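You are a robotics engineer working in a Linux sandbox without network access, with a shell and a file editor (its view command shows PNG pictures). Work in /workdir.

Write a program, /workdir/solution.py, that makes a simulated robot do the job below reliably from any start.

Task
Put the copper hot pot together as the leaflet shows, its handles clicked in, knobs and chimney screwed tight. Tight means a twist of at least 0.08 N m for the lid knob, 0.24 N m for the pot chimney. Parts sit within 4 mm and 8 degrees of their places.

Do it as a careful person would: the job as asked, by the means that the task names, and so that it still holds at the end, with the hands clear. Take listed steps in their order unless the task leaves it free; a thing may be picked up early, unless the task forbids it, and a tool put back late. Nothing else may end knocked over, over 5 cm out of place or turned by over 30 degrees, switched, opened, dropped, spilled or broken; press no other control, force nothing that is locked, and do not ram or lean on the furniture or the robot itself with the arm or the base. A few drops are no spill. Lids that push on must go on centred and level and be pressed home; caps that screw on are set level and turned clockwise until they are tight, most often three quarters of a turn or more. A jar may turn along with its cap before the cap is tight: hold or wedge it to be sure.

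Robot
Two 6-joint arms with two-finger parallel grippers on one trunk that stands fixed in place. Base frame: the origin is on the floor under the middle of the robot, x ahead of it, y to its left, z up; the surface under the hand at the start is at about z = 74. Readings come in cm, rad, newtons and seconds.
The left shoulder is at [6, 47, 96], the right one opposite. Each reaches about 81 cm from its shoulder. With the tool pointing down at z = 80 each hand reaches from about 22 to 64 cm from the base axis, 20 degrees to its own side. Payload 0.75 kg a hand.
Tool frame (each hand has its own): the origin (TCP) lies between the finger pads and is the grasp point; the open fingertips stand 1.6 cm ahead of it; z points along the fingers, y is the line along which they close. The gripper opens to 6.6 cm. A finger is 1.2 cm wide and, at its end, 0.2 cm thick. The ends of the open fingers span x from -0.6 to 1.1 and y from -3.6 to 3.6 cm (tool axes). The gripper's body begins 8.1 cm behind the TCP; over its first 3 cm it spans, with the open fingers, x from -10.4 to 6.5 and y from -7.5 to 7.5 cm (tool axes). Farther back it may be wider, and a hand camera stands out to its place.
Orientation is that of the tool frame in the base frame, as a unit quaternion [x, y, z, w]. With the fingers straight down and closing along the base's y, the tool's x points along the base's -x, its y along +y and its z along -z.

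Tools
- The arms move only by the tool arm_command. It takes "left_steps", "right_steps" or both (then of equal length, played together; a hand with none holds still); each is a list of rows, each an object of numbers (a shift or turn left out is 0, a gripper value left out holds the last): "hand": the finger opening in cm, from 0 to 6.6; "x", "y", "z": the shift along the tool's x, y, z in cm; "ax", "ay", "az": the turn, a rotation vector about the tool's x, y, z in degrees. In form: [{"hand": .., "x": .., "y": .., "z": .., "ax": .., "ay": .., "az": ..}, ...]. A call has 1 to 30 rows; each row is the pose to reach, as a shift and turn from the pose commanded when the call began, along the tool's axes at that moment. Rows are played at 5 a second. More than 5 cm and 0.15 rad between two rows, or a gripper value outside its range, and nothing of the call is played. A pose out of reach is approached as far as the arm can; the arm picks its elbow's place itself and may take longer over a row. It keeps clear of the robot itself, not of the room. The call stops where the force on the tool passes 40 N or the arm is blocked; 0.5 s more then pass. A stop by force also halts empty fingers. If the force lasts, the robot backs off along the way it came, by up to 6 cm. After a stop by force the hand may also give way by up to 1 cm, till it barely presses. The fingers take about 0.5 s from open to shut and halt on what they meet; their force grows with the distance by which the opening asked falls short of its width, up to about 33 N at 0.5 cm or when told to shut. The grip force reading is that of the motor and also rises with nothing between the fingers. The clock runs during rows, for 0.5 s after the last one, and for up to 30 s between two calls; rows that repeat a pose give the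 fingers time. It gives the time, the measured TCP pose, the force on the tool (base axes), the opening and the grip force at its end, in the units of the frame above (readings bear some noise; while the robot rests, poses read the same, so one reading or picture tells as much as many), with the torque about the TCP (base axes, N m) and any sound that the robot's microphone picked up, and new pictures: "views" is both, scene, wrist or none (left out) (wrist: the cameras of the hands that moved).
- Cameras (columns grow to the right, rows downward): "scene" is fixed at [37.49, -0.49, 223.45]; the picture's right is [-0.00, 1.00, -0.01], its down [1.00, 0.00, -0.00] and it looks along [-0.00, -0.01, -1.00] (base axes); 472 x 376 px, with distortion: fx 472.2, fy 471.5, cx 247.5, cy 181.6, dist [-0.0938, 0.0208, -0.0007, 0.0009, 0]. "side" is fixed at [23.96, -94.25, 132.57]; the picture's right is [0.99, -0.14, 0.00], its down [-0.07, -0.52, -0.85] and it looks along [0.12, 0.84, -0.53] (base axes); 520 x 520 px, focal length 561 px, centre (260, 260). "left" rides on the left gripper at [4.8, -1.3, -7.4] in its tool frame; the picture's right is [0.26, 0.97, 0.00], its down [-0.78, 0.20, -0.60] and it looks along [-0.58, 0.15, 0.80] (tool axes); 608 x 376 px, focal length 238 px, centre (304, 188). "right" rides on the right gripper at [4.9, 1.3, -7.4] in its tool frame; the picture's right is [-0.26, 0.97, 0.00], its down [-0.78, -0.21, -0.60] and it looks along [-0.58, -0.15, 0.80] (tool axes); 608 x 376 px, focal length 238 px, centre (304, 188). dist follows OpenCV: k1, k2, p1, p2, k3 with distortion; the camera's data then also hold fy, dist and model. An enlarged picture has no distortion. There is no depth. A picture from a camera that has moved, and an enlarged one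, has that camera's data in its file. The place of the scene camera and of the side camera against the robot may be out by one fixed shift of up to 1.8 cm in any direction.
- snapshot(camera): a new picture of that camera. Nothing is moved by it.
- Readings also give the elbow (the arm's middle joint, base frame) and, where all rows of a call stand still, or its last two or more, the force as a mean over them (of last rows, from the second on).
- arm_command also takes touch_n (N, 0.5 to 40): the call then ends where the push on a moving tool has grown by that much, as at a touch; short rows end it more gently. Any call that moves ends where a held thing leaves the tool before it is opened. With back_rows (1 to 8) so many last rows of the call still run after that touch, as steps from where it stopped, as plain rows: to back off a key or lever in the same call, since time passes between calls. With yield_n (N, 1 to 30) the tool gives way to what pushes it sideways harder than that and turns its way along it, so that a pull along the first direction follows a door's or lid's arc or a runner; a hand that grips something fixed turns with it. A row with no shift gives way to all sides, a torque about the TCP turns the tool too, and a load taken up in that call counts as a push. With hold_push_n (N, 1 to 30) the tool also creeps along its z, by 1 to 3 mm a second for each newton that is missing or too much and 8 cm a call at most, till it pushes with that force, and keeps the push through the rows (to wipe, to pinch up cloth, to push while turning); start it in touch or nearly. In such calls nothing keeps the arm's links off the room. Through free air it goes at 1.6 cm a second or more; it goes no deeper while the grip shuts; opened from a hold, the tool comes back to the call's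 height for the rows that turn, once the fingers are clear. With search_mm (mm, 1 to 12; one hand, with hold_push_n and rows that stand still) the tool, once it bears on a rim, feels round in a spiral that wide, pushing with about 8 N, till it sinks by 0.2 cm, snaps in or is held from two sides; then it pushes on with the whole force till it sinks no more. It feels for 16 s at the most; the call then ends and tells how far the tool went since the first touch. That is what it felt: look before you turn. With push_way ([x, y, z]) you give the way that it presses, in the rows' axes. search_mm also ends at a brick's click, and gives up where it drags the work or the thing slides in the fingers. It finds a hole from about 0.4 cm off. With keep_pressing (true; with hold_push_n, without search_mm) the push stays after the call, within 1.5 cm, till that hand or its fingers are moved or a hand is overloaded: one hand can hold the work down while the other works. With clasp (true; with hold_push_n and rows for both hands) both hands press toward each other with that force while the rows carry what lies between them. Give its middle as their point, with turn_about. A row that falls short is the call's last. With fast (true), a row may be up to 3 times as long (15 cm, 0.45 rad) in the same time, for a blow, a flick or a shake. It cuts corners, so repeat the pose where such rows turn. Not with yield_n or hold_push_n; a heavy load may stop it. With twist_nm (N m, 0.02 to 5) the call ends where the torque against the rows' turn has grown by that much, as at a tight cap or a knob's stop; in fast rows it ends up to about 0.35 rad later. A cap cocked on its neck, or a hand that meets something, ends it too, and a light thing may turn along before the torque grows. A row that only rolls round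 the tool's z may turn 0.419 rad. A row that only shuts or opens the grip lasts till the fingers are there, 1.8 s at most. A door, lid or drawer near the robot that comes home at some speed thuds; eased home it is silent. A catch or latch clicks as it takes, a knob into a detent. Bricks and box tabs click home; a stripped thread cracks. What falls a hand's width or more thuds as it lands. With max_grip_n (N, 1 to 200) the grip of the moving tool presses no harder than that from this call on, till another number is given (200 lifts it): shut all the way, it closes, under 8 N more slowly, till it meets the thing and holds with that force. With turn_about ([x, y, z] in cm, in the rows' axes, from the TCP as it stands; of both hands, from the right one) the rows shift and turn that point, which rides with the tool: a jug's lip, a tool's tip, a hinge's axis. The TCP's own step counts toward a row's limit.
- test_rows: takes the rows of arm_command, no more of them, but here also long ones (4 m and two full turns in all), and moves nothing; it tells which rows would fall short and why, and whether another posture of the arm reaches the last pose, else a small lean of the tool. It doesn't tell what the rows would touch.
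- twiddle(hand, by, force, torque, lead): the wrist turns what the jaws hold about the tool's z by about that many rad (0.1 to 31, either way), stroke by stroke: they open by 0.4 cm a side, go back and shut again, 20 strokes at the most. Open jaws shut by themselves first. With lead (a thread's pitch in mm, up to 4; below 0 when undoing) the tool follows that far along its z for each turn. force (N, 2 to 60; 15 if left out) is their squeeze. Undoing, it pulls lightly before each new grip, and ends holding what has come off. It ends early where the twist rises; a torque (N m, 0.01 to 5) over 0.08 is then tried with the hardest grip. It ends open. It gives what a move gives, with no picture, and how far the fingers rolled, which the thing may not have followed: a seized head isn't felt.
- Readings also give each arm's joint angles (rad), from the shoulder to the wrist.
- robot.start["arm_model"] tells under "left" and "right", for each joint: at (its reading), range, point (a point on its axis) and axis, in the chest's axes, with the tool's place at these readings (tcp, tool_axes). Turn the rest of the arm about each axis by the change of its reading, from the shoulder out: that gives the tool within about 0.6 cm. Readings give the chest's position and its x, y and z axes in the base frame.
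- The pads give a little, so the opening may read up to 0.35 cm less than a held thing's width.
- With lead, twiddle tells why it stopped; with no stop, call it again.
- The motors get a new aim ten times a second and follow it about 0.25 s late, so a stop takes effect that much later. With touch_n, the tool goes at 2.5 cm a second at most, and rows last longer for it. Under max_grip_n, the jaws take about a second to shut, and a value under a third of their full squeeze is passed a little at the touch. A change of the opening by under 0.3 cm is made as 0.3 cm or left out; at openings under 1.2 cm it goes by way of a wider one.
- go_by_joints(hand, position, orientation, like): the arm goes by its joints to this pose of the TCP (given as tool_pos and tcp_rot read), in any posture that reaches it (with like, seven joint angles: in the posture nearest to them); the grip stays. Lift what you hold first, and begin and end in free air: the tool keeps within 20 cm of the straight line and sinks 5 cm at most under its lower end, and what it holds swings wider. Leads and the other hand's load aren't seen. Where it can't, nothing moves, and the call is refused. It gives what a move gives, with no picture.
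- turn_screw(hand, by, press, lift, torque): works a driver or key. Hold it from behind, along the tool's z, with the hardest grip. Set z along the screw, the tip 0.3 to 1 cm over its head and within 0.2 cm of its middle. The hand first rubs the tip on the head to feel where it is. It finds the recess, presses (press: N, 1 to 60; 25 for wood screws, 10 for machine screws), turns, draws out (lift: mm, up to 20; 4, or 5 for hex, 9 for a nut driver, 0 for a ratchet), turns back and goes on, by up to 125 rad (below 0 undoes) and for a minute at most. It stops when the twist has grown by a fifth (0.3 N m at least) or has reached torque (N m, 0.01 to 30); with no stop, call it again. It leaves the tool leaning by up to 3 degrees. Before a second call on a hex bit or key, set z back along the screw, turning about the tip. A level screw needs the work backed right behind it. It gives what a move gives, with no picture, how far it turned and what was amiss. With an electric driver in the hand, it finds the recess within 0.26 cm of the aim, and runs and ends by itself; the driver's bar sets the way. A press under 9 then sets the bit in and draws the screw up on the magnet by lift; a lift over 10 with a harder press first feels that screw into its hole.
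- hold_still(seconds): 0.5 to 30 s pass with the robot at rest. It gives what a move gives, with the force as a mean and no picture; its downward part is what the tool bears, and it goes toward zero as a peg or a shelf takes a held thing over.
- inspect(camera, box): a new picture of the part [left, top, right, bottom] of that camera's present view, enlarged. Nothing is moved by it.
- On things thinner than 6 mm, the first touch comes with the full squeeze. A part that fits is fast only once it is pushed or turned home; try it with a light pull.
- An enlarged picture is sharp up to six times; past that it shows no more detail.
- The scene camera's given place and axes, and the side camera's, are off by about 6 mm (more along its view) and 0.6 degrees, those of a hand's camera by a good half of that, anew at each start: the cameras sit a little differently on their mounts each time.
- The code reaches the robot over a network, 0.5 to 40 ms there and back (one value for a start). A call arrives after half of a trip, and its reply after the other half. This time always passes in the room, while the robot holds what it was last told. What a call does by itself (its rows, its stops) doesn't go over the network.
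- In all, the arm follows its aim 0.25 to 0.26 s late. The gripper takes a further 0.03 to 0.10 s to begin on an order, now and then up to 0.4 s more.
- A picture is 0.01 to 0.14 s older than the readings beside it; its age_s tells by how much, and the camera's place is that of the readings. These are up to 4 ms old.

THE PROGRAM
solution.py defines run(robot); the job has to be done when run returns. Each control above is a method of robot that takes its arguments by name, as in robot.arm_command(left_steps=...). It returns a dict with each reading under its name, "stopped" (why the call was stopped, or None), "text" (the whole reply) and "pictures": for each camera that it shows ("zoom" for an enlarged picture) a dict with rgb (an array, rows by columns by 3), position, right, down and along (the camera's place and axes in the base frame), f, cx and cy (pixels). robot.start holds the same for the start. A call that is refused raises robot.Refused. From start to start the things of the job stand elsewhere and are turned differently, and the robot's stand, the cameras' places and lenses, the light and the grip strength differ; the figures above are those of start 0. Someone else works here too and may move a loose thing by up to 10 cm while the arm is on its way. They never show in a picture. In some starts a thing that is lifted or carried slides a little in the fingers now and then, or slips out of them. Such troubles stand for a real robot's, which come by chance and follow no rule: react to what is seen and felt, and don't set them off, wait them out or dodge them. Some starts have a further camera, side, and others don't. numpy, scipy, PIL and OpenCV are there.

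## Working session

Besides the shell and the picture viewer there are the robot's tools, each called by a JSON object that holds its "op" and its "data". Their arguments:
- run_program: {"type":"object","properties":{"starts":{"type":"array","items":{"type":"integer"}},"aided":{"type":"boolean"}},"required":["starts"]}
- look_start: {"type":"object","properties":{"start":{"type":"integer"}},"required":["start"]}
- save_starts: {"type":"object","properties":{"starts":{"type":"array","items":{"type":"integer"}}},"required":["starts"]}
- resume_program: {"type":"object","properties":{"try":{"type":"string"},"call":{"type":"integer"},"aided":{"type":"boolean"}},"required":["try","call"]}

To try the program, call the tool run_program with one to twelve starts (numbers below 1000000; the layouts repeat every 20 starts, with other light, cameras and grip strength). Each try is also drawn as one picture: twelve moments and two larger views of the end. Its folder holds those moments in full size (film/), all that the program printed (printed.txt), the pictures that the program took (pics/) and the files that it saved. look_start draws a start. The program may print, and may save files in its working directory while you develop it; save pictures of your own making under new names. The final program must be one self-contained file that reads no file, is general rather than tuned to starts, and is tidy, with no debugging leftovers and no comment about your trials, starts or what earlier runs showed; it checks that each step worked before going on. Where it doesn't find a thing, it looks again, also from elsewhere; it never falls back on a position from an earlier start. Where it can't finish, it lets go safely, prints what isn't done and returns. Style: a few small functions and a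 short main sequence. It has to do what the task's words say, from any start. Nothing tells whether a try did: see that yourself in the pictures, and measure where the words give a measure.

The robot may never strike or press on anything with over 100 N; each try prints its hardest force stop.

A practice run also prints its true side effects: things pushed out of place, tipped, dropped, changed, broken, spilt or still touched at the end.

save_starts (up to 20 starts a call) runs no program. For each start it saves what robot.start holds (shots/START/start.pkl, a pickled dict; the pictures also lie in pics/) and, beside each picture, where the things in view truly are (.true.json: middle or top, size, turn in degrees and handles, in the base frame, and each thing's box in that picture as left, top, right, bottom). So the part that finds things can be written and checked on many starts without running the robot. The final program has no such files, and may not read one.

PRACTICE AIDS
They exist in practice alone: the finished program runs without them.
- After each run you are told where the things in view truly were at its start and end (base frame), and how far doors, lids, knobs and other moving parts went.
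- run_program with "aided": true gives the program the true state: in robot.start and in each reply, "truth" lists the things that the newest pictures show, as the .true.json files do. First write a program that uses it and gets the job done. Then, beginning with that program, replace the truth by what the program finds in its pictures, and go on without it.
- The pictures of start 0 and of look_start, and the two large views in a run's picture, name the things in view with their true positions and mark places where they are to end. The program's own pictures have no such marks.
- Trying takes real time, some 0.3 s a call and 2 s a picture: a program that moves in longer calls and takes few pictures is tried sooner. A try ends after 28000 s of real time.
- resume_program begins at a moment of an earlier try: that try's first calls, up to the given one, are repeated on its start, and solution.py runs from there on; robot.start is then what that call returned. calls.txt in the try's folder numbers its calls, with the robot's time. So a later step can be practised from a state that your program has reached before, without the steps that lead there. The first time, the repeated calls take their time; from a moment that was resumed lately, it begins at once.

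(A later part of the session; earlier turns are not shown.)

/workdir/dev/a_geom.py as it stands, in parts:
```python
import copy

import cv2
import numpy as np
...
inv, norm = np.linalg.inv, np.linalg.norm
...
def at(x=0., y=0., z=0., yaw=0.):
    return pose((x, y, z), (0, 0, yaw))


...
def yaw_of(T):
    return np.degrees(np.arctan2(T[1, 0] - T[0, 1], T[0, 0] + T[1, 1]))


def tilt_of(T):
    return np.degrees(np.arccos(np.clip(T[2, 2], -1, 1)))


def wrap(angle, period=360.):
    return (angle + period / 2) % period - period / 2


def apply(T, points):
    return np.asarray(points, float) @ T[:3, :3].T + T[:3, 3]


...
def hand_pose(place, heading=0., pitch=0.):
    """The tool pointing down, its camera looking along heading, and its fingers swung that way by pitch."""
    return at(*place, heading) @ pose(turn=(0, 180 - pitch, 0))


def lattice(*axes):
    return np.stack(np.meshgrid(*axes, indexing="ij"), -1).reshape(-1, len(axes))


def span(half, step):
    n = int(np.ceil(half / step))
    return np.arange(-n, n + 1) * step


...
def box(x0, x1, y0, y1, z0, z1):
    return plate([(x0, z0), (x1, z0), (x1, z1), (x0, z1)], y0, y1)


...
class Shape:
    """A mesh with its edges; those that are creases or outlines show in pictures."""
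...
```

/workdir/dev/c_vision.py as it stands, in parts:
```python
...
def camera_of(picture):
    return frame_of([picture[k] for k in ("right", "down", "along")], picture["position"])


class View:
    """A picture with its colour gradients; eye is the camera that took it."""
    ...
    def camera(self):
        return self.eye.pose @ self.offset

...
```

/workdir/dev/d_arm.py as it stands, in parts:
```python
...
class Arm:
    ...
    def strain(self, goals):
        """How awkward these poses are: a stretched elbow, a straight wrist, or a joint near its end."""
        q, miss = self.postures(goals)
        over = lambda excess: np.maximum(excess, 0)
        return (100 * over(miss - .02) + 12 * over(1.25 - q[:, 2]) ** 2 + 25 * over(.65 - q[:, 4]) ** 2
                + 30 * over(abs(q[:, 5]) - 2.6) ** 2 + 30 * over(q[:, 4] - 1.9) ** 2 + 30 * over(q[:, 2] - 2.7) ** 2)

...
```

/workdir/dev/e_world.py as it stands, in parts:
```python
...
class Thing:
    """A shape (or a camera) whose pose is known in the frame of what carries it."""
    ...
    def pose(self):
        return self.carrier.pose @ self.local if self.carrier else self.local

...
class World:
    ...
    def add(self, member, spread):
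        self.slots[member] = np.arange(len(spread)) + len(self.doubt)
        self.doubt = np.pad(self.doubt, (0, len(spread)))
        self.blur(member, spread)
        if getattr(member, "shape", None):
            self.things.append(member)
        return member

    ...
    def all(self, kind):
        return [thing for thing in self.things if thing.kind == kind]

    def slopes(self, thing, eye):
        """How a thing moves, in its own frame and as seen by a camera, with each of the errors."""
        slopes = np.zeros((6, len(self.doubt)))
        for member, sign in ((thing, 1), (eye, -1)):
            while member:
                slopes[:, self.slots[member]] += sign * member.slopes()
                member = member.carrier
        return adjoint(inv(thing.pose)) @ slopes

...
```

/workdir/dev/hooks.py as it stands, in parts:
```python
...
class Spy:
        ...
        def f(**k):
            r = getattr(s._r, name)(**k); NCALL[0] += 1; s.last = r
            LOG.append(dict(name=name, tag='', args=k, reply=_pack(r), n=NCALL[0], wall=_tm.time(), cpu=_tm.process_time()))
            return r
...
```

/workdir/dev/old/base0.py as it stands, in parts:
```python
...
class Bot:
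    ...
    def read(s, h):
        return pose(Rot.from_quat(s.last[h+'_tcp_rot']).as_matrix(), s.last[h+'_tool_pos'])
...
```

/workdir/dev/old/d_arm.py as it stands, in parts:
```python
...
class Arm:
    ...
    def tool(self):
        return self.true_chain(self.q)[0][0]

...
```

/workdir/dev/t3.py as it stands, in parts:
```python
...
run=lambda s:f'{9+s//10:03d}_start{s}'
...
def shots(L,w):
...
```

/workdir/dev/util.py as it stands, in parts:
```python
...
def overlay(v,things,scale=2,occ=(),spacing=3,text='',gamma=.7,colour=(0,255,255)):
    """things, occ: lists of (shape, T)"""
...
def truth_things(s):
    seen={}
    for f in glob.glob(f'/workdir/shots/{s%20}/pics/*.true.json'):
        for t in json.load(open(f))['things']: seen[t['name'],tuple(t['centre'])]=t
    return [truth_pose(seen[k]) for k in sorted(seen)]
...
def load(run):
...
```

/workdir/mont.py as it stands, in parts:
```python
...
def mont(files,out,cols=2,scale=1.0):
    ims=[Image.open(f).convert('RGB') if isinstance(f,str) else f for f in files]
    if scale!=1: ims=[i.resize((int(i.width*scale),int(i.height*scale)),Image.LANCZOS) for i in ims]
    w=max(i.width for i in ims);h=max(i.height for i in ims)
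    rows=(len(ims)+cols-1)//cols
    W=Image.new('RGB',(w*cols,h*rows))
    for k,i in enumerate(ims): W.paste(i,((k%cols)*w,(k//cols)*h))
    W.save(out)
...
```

```bash
cd /workdir; cat mont.py; python3 - <<'E'
import sys
sys.path.insert(0,'dev')
from util import *
ims=[Image.open(f'runs/{r}/pics/003_scene.png') for r in ('009_start0','010_start16','009_start1','010_start11')]
mont(ims,'pics/m.png',2,1.5)
for s in range(20):
    w=pickle.load(open(f'/tmp/world{s}.pkl','rb'))
    tr=sorted(w.all('tray'),key=lambda t:t.pose[1,3])
    print(s,'front %.1f'%w.front,'R',tr[0].pose[:2,3].round(1),'%.0f'%wrap(yaw_of(tr[0].pose),180),'L',tr[1].pose[:2,3].round(1),'%.0f'%wrap(yaw_of(tr[1].pose),180),'pan',w.all('pan')[0].pose[:2,3].round(1),'%.0f'%yaw_of(w.all('pan')[0].pose),'pot',w.pot.pose[:2,3].round(1))
E
```

```text
import sys
from PIL import Image
def mont(files,out,cols=2,scale=1.0):
    ims=[Image.open(f).convert('RGB') if isinstance(f,str) else f for f in files]
    if scale!=1: ims=[i.resize((int(i.width*scale),int(i.height*scale)),Image.LANCZOS) for i in ims]
    w=max(i.width for i in ims);h=max(i.height for i in ims)
    rows=(len(ims)+cols-1)//cols
    W=Image.new('RGB',(w*cols,h*rows))
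    for k,i in enumerate(ims): W.paste(i,((k%cols)*w,(k//cols)*h))
    W.save(out)
if __name__=='__main__':
    mont(sys.argv[4:],sys.argv[1],int(sys.argv[2]),float(sys.argv[3]))
0 front 20.9 R [ 46.1 -43.1] -3 L [40.7 21.4] 0 pan [28.2 15.8] -179 pot [45.2 -8.5]
1 front 24.5 R [ 47.9 -40.9] -15 L [44.9 23.9] -3 pan [32.3 18.7] 177 pot [48.9 -6.9]
2 front 20.5 R [ 46.  -43.7] 2 L [40.5 17.1] -0 pan [27.8 11.7] -179 pot [ 44.6 -13. ]
3 front 24.7 R [ 47.1 -36.7] -9 L [44.5 28.3] 0 pan [32.  22.5] -179 pot [49.1 -1.8]
4 front 18.8 R [ 44.1 -39.4] -3 L [38.4 26.5] -2 pan [25.7 21.2] -13 pot [43.2 -4.2]
5 front 21.8 R [ 43.8 -30.6] 7 L [41.8 31.7] -1 pan [29.3 26.3] -180 pot [47.8  1.6]
6 front 21.2 R [ 46.1 -35.2] -1 L [43.2 27.1] -1 pan [30.6 21.5] 180 pot [45.6 -3.7]
7 front 25.0 R [ 49.4 -31.8] -2 L [45.1 31.1] -0 pan [32.5 25.6] 179 pot [45.7 -0.9]
8 front 25.4 R [ 46.6 -31.7] 2 L [45.8 32.2] -1 pan [33.2 26.9] -180 pot [40.5  2.1]
9 front 21.0 R [ 42.1 -31.4] -8 L [40.6 31.3] 0 pan [28.1 25.7] 180 pot [45.1  1.4]
10 front 26.0 R [ 50.  -34.7] 1 L [46.2 30.6] -0 pan [33.7 24.9] -180 pot [53.5  0.5]
11 front 25.3 R [ 49.3 -42.8] -10 L [44.8 20.9] 3 pan [32.6 14.8] -177 pot [ 49.5 -10.1]
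12 front 20.2 R [ 43.  -34.4] -12 L [40.6 28.8] -0 pan [27.7 23.2] -179 pot [44.7 -1.3]
13 front 19.2 R [ 40.6 -29.5] 0 L [40.1 33.1] -2 pan [27.2 27.6] 180 pot [46.6  2.8]
14 front 24.7 R [ 50.6 -28.5] 5 L [44.7 32.7] -0 pan [32.1 27.1] 180 pot [45.8  2.6]
15 front 25.0 R [ 50.7 -30.3] 1 L [45.2 32.5] -0 pan [32.7 27. ] 180 pot [49.4  2.3]
16 front 30.3 R [ 50.9 -32.9] 2 L [48.9 28.8] 0 pan [36.9 21.3] 4 pot [54.8 -2.3]
17 front 24.0 R [ 46.1 -35.9] -1 L [43.4 29.1] -1 pan [30.9 23.6] 180 pot [48.6 -2. ]
18 front 24.6 R [ 47.7 -32.9] -16 L [43.8 32. ] 0 pan [31.2 26.3] 180 pot [49.1  1.1]
19 front 25.5 R [ 45.4 -30. ] -1 L [44.  33.5] 2 pan [31.9 27.4] -177 pot [44.8  2.7]
```

View /workdir/pics/m.png

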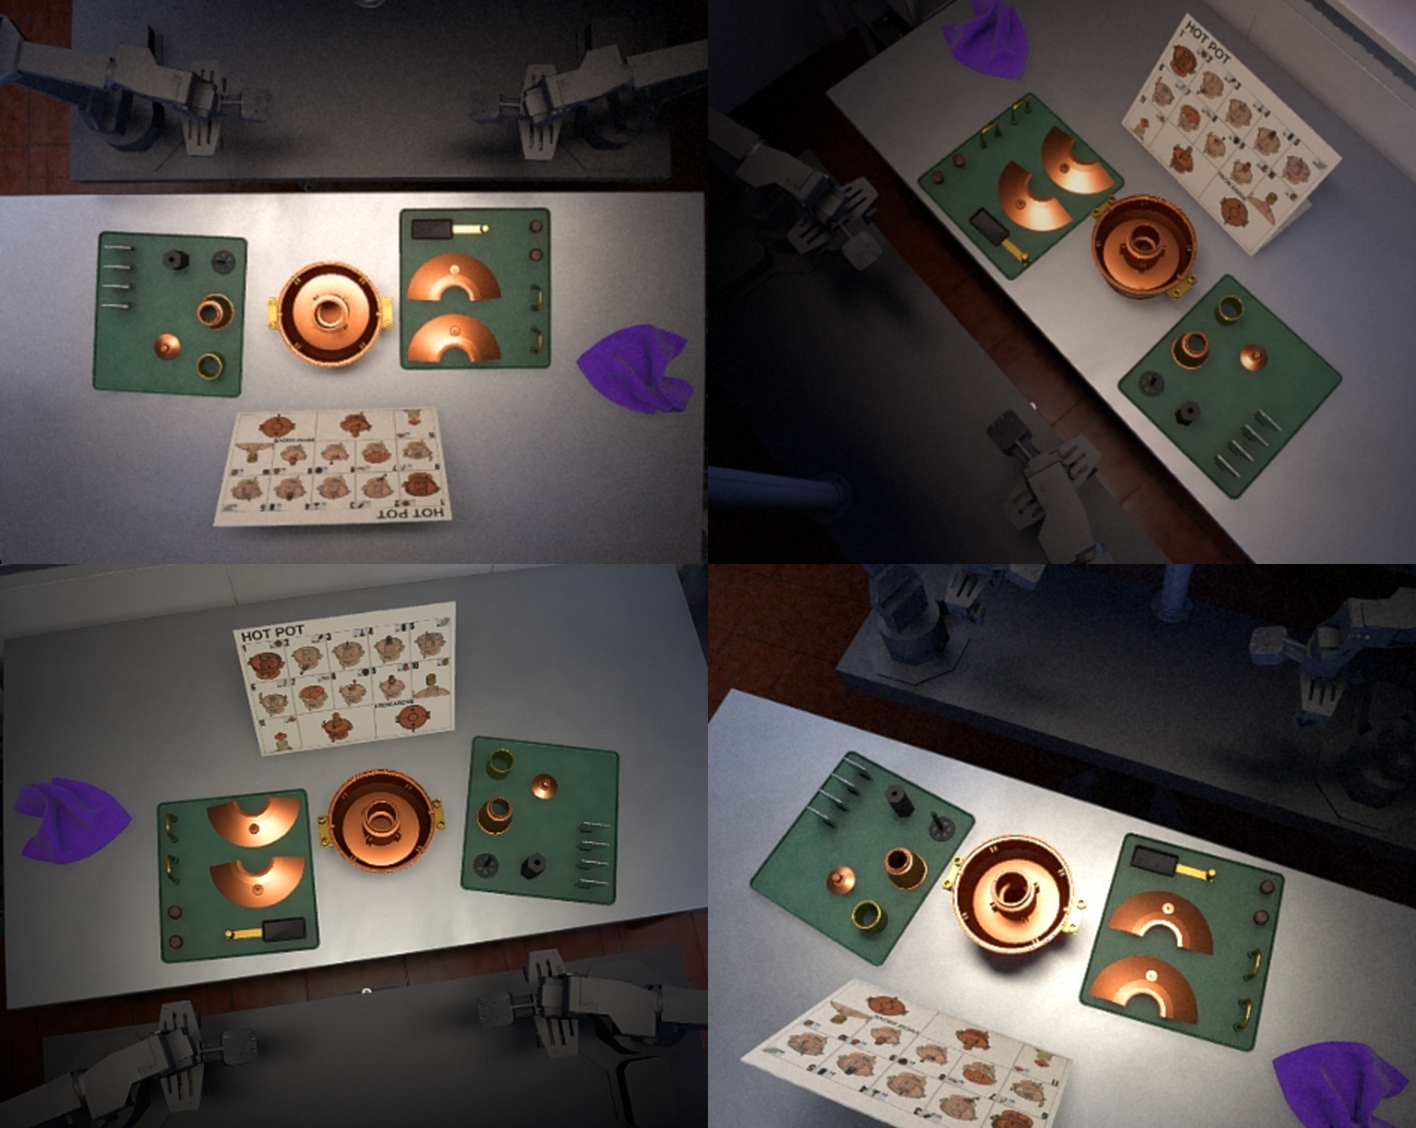

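```bash
cd /workdir; cat > /tmp/pl.py <<'E'
import sys
sys.path.insert(0,'dev')
from util import *
from t3 import shots,run
ims=[]
for s in (0,2,4):
    L=load(run(s)); w=pickle.load(open(f'/tmp/world{s}.pkl','rb'))
    P=L[0]['reply']['pictures']
    if 'side' in P:
        e=Thing('camera',camera_of(P['side'])); v=View(P['side'],e)
        ims.append(overlay(v,[(Shape(box(-30,17,-60,60,80,83)),np.eye(4))],1.3,gamma=.45,spacing=8))
    if s==0:
        v=View(L[3]['reply']['pictures']['scene'],w.overhead)
        ims.append(overlay(v,[(Shape(box(-30,17.7,-60,60,80,83)),np.eye(4))],1.5,gamma=.45,spacing=8))
        for a,v in list(shots(L,w))[2:3]: ims.append(overlay(v,[(Shape(box(-30,17,-60,60,80,83)),np.eye(4))],1.2,gamma=.45,spacing=8))
mont(ims[:4],'pics/m.png',2,1)
E
python3 /tmp/pl.py
```

```text
(no output)
```

View /workdir/pics/m.png

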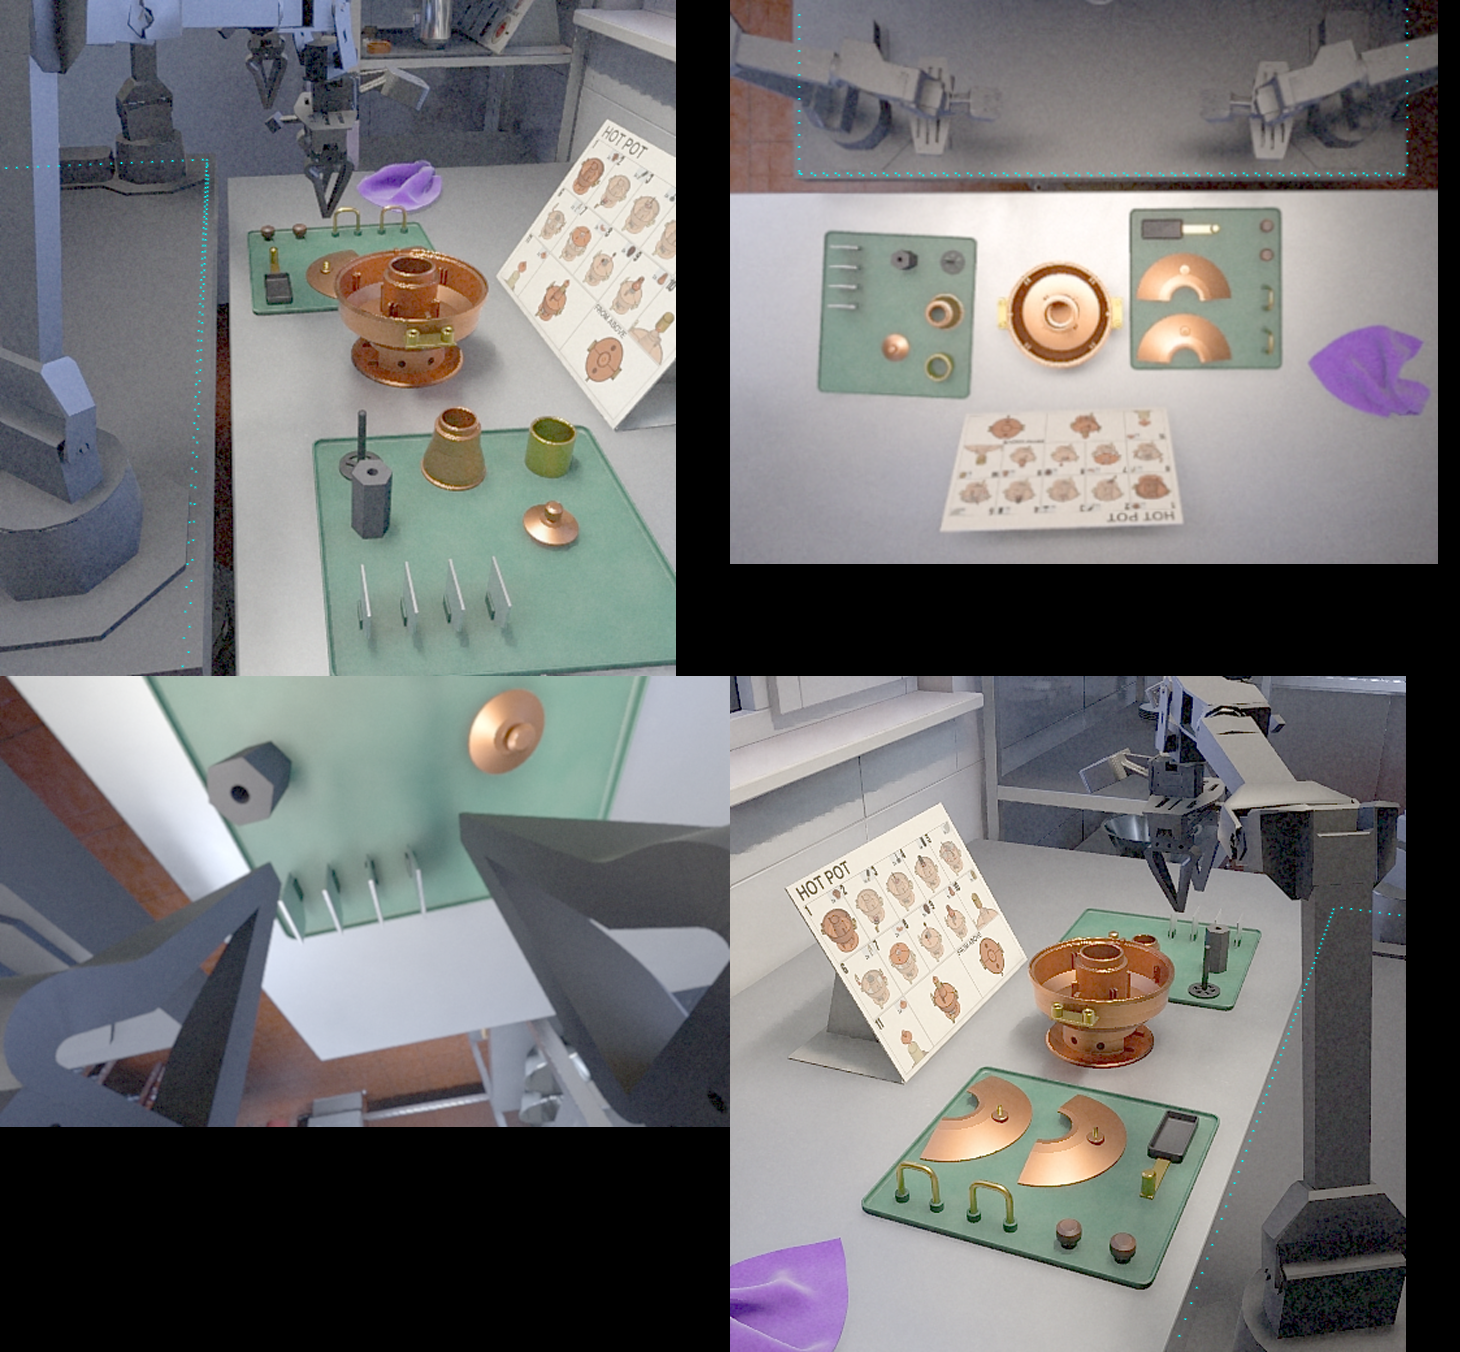

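```bash
cd /workdir
cat > dev/g_plan.py <<'E'


# ---------------------------------------------------------------- choosing grips and ways

Part = namedtuple("Part", "point width headings depth")
ROUND = range(0, 360, 15)
# Where a part is gripped, its width there, the headings to take it from, and how deep it goes into its seat.
PARTS = {"pot": Part((0, 0, 14.1), 6.06, ROUND, 1.), "pan": Part((0, -7.26, 1.9), 1.6, range(45, 136, 15), 1.),
         "grate": Part((0, 0, 7.2), .96, ROUND, 6.12), "charcoal": Part((0, 0, 6.7), 3.55, range(30, 360, 60), 7.76),
         "divider": Part((0, 0, 4.1), .26, [180], 4.5), "handle": Part((0, 0, 5.15), .78, [0, 180], 1.36),
         "lid": Part((0, -6.46, 2.4), .56, ROUND, 1.62), "knob": Part((0, 0, 1.85), 2.76, ROUND, 1.57),
         "chimney": Part((0, 0, 5.7), 5.06, ROUND, 1.47), "pipe": Part((0, 0, 3.8), 5.06, ROUND, 1.02),
         "cap": Part((0, 0, 2.7), 1.76, ROUND, .75)}
PAD, BACK = at(z=.9), at(z=-4)
PITCHES = (-15, 0, 8, 16, 24, 31, 38)
PLATFORM = lattice([10, 14, 18], span(60, 1.5), [83])


def grips(kind, pitches=PITCHES):
    """The tool's poses in a part's frame."""
    part = PARTS[kind]
    return np.array([hand_pose(np.add(part.point, (0, 0, abs(pitch) / 150)), heading, pitch) @ inv(PAD)
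                     for pitch in pitches for heading in part.headings])


def opening(kind):
    return min(6.6, PARTS[kind].width + 1.8)


def obstacles(world, without=()):
    return np.vstack([PLATFORM] + [apply(t.pose, t.shape.cloud) for t in world.things if t not in without])


def crowding(tool, gap, cloud):
    """A cost for points that come near the fingers, the gripper's body or its camera."""
    x, y, z = apply(inv(tool), cloud[norm(cloud - tool[:3, 3], axis=1) < 19]).T
    up, y = np.clip(1.6 - z, 0, 6.4) / 6.4, abs(y)
    fingers = np.max([-.6 - 1.9 * up - x, x - 1.1 - 1.75 * up, y - gap / 2 - .3 - 2.8 * up, gap / 2 - y, z - 1.6], 0)
    body = np.max([-10.4 - x, x - 6.5, y - 7.5, z + 8.1], 0)
    room = np.min([fingers, body - .4, np.sqrt((x - 4.8) ** 2 + y ** 2 + (z + 8.4) ** 2) - 2.8], initial=9)
    return 6 * max(.8 - room, 0) ** 2 + 30 * max(-room, 0)


def awkwardness(arm, poses):
    """The strain of an array of poses, each different one worked out once."""
    flat_poses = poses.reshape(-1, 4, 4)
    _, first, back = np.unique(np.round(flat_poses * 30).reshape(-1, 16), axis=0, return_index=True, return_inverse=True)
    return arm.strain(flat_poses[first])[back].reshape(poses.shape[:-2])


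def choose(world, arm, thing, goals, extra=0., pitches=PITCHES, holds=None):
    """The cheapest way for an arm to take a thing and bring it to one of the goals: its cost, grip and goal."""
    kind, family = thing.kind, world.family(thing)
    holds, cloud = grips(kind, pitches) if holds is None else holds, obstacles(world, family)
    before = at(0, -15, 2) if kind == "pan" else at(z=PARTS[kind].depth + 1.5)
    picks, places = thing.pose @ holds, goals[:, None] @ holds
    cost = (np.maximum(awkwardness(arm, picks), awkwardness(arm, at(z=3) @ picks)) + 2 * (1 + holds[:, 2, 2]) / .15
            + np.maximum(awkwardness(arm, places), awkwardness(arm, (goals @ before)[:, None] @ holds))
            + .3 * norm((picks - places)[..., :2, 0], axis=-1) + np.reshape(extra, (-1, 1)))
    best = np.inf, None, None
    for k in np.argsort(cost, axis=None)[:250]:
        g, h = np.unravel_index(k, cost.shape)
        if cost[g, h] >= best[0]:
            break
        total = cost[g, h] + crowding(picks[h], opening(kind), cloud) + crowding(places[g, h], opening(kind) - .8, cloud)
        if total < best[0]:
            best = total, holds[h], goals[g]
    return best
E
python3 - <<'E'
import re
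s=open('/workdir/dev/a_geom.py').read()
s=s.replace("import copy\n","import copy\nfrom collections import namedtuple\n")
open('/workdir/dev/a_geom.py','w').write(s)
s=open('/workdir/dev/e_world.py').read()
s=s.replace('''    def slopes(self, thing, eye):''','''    def family(self, thing):
        """A thing and all that rests on it."""
        return [thing] + [kin for child in self.things if child.carrier is thing for kin in self.family(child)]

    def slopes(self, thing, eye):''')
open('/workdir/dev/e_world.py','w').write(s)
E
cat > dev/t6.py <<'E'
import sys
sys.path.insert(0,'dev')
from util import *
def world(s):
    w=pickle.load(open(f'/tmp/world{s}.pkl','rb')); tt=truth_things(s)
    for t in w.things:
        c=[T for n,T in tt if n==t.kind]
        if c and t.kind in('pot','divider'):
            T=min(c,key=lambda T:norm(T[:2,3]-t.pose[:2,3])); t.local=at(*t.pose[:3,3],yaw_of(T))
    return w
def desc(c): return '%.1f/%.0f'%(c[0],(180-tilt_of(c[1]))*np.sign(c[1][2,0]+1e-9)*-1) if c[1] is not None else 'none'
spin=lambda T,ys:np.array([T@at(yaw=y) for y in ys])
if __name__=='__main__':
  for s in map(int,sys.argv[1:]):
    t0=time.time(); w=world(s); tr=sorted(w.all('tray'),key=lambda t:t.pose[1,3]); x=max(w.front+9.5,31.5)
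    rims=[apply(t.pose,t.shape.cloud) for t in tr]; ys=np.arange(-20,15,.25)
    d=np.array([[norm(r[:,:2]-(x,y),axis=1).min() for r in rims] for y in ys]); ok=ys[(d[:,0]>10)&(d[:,1]>12.3)]
    y=ok.max(); line=f'{s} W %.0f %.0f(%.0f) DL %.0f DR %.0f '%(x,y,ok.min(),np.hypot(x-6,y-47),np.hypot(x-6,y+47))
    W=at(x,y,74,95+90)
    line+='pot '+' '.join(desc(choose(w,a,w.pot,W[None])) for a in w.arms)
    w.pot.local=W; P=W
    def do(kind,a,goals,k=0):
        global line
        t=w.all(kind)[k]; c=choose(w,a,t,goals); line+=f' {kind[:3]} '+desc(c); t.local=c[2] if c[2] is not None else goals[0]
    do('pan',w.left,(P@at(0,-3.59,.4))[None])
    do('grate',w.right,spin(P@at(z=8.38),ROUND)); do('charcoal',w.right,spin(P@at(z=8.81),ROUND))
    for k in range(4): do('divider',w.right,(P@at(yaw=45+90*k)@at(6.55,0,5.95))[None],k)
    for k in range(2): do('handle',w.left,spin(P@at(11.43*(1-2*k),0,9.6),(90,270)),k)
    for k in range(2): do('lid',w.left,(P@at(0,0,11.48,180*k))[None],k)
    for k in range(2):
        G=P@at(0,0,11.48,180*k)@at(0,-6.46,1.5); do('knob',w.left,spin(G,ROUND),k)
        line+='(%.1f %.1f)'%tuple(a.strain(G@grips('knob',[0])).min() for a in w.arms)
    do('chimney',w.right,spin(P@at(z=13.03),ROUND)); line+='(%.1f %.1f)'%tuple(a.strain(P@at(z=14)@grips('chimney',[0])).min() for a in w.arms)
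    do('pipe',w.right,spin(P@at(z=19.36),ROUND)); do('cap',w.right,spin(P@at(z=23.6),ROUND))
    print(line,'%.0fs'%(time.time()-t0),flush=True)
E
(python3 dev/t6.py 0 1 2 3 4 5 6 7 8 9 > /tmp/a.txt &  python3 dev/t6.py 10 11 12 13 14 15 16 17 18 19 > /tmp/b.txt; wait); cat /tmp/a.txt /tmp/b.txt
```

```text
0 W 32 -7(-16) DL 60 DR 47 pot 5.6/38 0.8/8 pan 2.7/31 gra 0.0/-0 cha 1.5/-0 div 0.5/-0 div 0.4/-0 div 7.0/-0 div 0.7/-0 han 1.1/16 han 6.5/38 lid 0.6/8 lid 5.9/31 kno 0.5/8(0.6 0.2) kno 3.5/31(4445.4 0.0) chi 0.0/-0(2427.2 0.0) pip 0.1/-0 cap 0.2/8 1s
1 W 34 -4(-12) DL 58 DR 52 pot 5.9/38 1.5/16 pan 2.4/31 gra 0.2/8 cha 2.1/-15 div 0.5/-0 div 0.5/-0 div 9.2/-15 div 1.0/-0 han 0.7/8 han 5.8/24 lid 0.5/8 lid 6.3/31 kno 0.2/8(0.1 3.1) kno 2.5/31(3893.8 0.0) chi 0.2/8(479.9 0.3) pip 0.5/8 cap 0.6/16 1s
2 W 32 -11(-18) DL 64 DR 44 pot 18.0/38 0.5/8 pan 2.7/31 gra 0.0/-0 cha 1.5/-0 div 0.4/-0 div 0.4/-0 div 7.6/-0 div 0.7/-0 han 2.9/16 han 8.3/38 lid 1.1/16 lid 15.3/31 kno 1.0/16(4.5 0.0) kno 7.5/38(5206.1 0.0) chi 0.0/-0(4179.4 0.0) pip 0.0/-0 cap 0.0/-0 2s
3 W 34 0(-8) DL 55 DR 55 pot 3.3/31 2.7/31 pan 2.3/31 gra 0.7/16 cha 2.8/-15 div 0.3/-0 div 1.4/-0 div 10.5/-15 div 3.7/-0 han 0.5/-0 han 4.3/-15 lid 0.4/-0 lid 1.9/24 kno 0.2/8(0.0 1497.9) kno 1.6/24(1898.7 0.0) chi 0.6/16(2.5 2.4) pip 0.8/16 cap 1.2/24 1s
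4 W 32 -2(-13) DL 55 DR 52 pot 2.5/31 1.0/16 pan 116.9/31 gra 0.3/8 cha 2.2/-15 div 0.4/-0 div 0.5/-0 div 8.0/-15 div 1.5/-0 han 0.5/8 han 3.4/-15 lid 0.4/-0 lid 2.4/24 kno 0.2/8(0.0 4.7) kno 1.7/24(1984.6 0.0) chi 0.2/8(2.4 0.6) pip 0.5/16 cap 0.6/16 1s
5 W 32 4(-6) DL 50 DR 57 pot 2.0/24 3.9/38 pan 2.5/31 gra 1.2/16 cha 3.5/24 div 0.6/-0 div 2.3/-0 div 12.1/-15 div 7.4/-15 han 0.4/-0 han 1.1/-15 lid 0.4/-0 lid 1.0/16 kno 0.2/8(0.0 3090.7) kno 0.8/16(2.6 0.0) chi 0.9/16(0.1 5.6) pip 1.2/24 cap 1.5/24 2s
6 W 32 -1(-9) DL 55 DR 52 pot 2.8/31 1.6/24 pan 2.6/31 gra 0.3/8 cha 2.2/-15 div 0.3/-0 div 0.5/-0 div 8.0/-15 div 1.8/-0 han 0.5/-0 han 3.2/-15 lid 0.4/-0 lid 2.0/24 kno 0.2/8(0.0 5.3) kno 1.5/24(1807.8 0.0) chi 0.2/8(2.2 0.7) pip 0.5/16 cap 0.7/16 1s
7 W 35 3(-5) DL 53 DR 57 pot 1.9/24 1.4/24 pan 2.3/31 gra 1.3/24 cha 3.6/24 div 0.4/-0 div 3.7/-0 div 16.1/-15 div 8.8/-15 han 0.4/-0 han 2.4/-15 lid 0.4/-0 lid 1.3/16 kno 0.1/-0(0.0 3418.0) kno 1.2/16(7.2 0.1) chi 1.1/16(0.8 8.6) pip 1.3/24 cap 1.7/24 1s
8 W 35 4(-6) DL 52 DR 59 pot 2.7/8 1847.2/16 pan 2.2/31 gra 1.5/24 cha 3.8/31 div 0.6/-0 div 6.2/8 div 1046.7/-15 div 40.0/-15 han 0.4/-0 han 2.0/-15 lid 0.4/-0 lid 1.5/16 kno 0.1/-0(0.0 3924.0) kno 0.9/16(4.6 0.5) chi 1.3/24(0.4 1327.8) pip 1.6/24 cap 2.1/31 1s
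9 W 32 3(-4) DL 51 DR 56 pot 1.6/24 3.1/31 pan 2.5/31 gra 1.0/16 cha 3.3/-15 div 0.5/-0 div 2.0/-0 div 11.2/-15 div 6.7/-15 han 0.4/-0 han 1.2/-15 lid 0.4/-0 lid 1.0/16 kno 0.2/8(0.0 2782.6) kno 0.9/16(3.2 0.0) chi 0.8/16(0.2 4.5) pip 1.2/24 cap 1.4/24 1s
10 W 36 2(-9) DL 53 DR 58 pot 3.8/38 3.7/38 pan 2.2/31 gra 1.3/24 cha 3.6/24 div 0.4/-0 div 4.4/-0 div 19.0/-15 div 9.6/-15 han 0.4/-0 han 3.3/-15 lid 0.5/-0 lid 1.6/16 kno 0.1/-0(0.0 3541.0) kno 1.3/24(345.2 0.2) chi 1.2/24(1.2 99.1) pip 1.4/24 cap 1.8/24 1s
11 W 35 -8(-14) DL 62 DR 48 pot 16.8/38 1.0/16 pan 2.3/31 gra 0.1/-0 cha 1.6/-0 div 0.4/-0 div 0.4/-0 div 9.4/-0 div 0.7/-0 han 2.0/16 han 10.0/38 lid 0.9/-15 lid 9.7/31 kno 0.7/-15(2.4 0.5) kno 5.5/38(4912.9 0.0) chi 0.0/-0(3748.1 0.0) pip 0.2/8 cap 0.2/8 1s
12 W 32 0(-6) DL 53 DR 54 pot 2.1/24 1.8/24 pan 2.6/31 gra 0.6/-15 cha 2.4/-15 div 0.3/-0 div 1.1/-0 div 8.6/-15 div 3.3/-0 han 0.4/-0 han 2.0/-15 lid 0.4/-0 lid 1.5/16 kno 0.2/8(0.0 719.8) kno 1.3/24(89.7 0.0) chi 0.5/-15(1.0 1.6) pip 0.7/16 cap 1.0/16 1s
13 W 32 5(-4) DL 49 DR 58 pot 3.4/16 2743.2/38 pan 2.5/31 gra 1.4/24 cha 3.7/24 div 0.7/-0 div 3.9/8 div 392.3/-15 div 10.8/-15 han 0.4/-0 han 0.9/-15 lid 0.4/-0 lid 0.8/8 kno 0.2/8(0.0 3766.6) kno 0.7/-15(1.3 0.2) chi 1.2/24(0.0 456.7) pip 1.5/24 cap 2.0/24 1s
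14 W 34 4(-4) DL 51 DR 59 pot 1.2/24 2.2/31 pan 2.3/31 gra 1.5/24 cha 3.8/31 div 0.6/-0 div 6.3/8 div 334.7/-15 div 259.5/-15 han 0.4/-0 han 1.6/-15 lid 0.4/-0 lid 1.2/16 kno 0.2/8(0.0 3988.1) kno 0.8/16(3.2 0.5) chi 1.3/24(0.2 1393.4) pip 1.8/24 cap 2.1/31 1s
15 W 34 4(-4) DL 51 DR 59 pot 2.2/24 5.4/38 pan 2.3/31 gra 1.5/24 cha 3.8/31 div 0.6/-0 div 6.2/8 div 224.0/-15 div 146.4/-15 han 0.4/-0 han 1.6/16 lid 0.4/-0 lid 1.0/16 kno 0.1/-0(0.0 3961.3) kno 0.8/16(3.7 0.5) chi 1.3/24(0.3 1361.8) pip 1.7/24 cap 2.1/31 1s
16 W 40 0(-8) DL 57 DR 58 pot 6.3/38 5.2/38 pan 132.5/24 gra 1.4/24 cha 3.7/24 div 0.5/-0 div 7.7/-0 div 1099.9/-15 div 11.7/-15 han 0.5/8 han 8.0/31 lid 0.5/8 lid 5.1/38 kno 0.2/8(0.1 3684.2) kno 2.2/31(3592.0 0.5) chi 1.3/24(9.7 1036.0) pip 1.6/24 cap 2.0/31 1s
17 W 34 1(-10) DL 54 DR 55 pot 3.0/31 2.7/31 pan 2.4/31 gra 0.8/16 cha 2.9/-15 div 0.5/-0 div 1.6/-0 div 10.7/-15 div 4.5/-0 han 0.4/-0 han 2.9/-15 lid 0.4/-0 lid 2.2/16 kno 0.2/8(0.0 1917.6) kno 1.4/24(848.5 0.0) chi 0.6/16(1.4 3.1) pip 1.0/16 cap 1.3/24 1s
18 W 34 4(-3) DL 52 DR 58 pot 2.4/31 4.6/38 pan 2.3/31 gra 1.4/24 cha 3.6/24 div 0.5/-0 div 4.8/-0 div 535.2/-15 div 10.9/-15 han 0.4/-0 han 1.7/16 lid 0.4/-0 lid 1.3/16 kno 0.2/8(0.0 3735.5) kno 0.9/16(4.2 0.3) chi 1.2/24(0.4 551.4) pip 1.5/24 cap 2.0/24 1s
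19 W 35 5(-4) DL 51 DR 60 pot 3.6/16 3724.8/38 pan 2.2/31 gra 1.8/24 cha 3.8/31 div 0.9/-0 div 9.6/16 div 1766.9/-15 div 1397.3/-15 han 0.4/-0 han 1.6/16 lid 0.4/-0 lid 1.0/16 kno 0.2/8(0.0 4220.9) kno 0.8/16(3.1 0.9) chi 1.5/24(0.2 2180.9) pip 2.0/31 cap 2.3/31 1s
```

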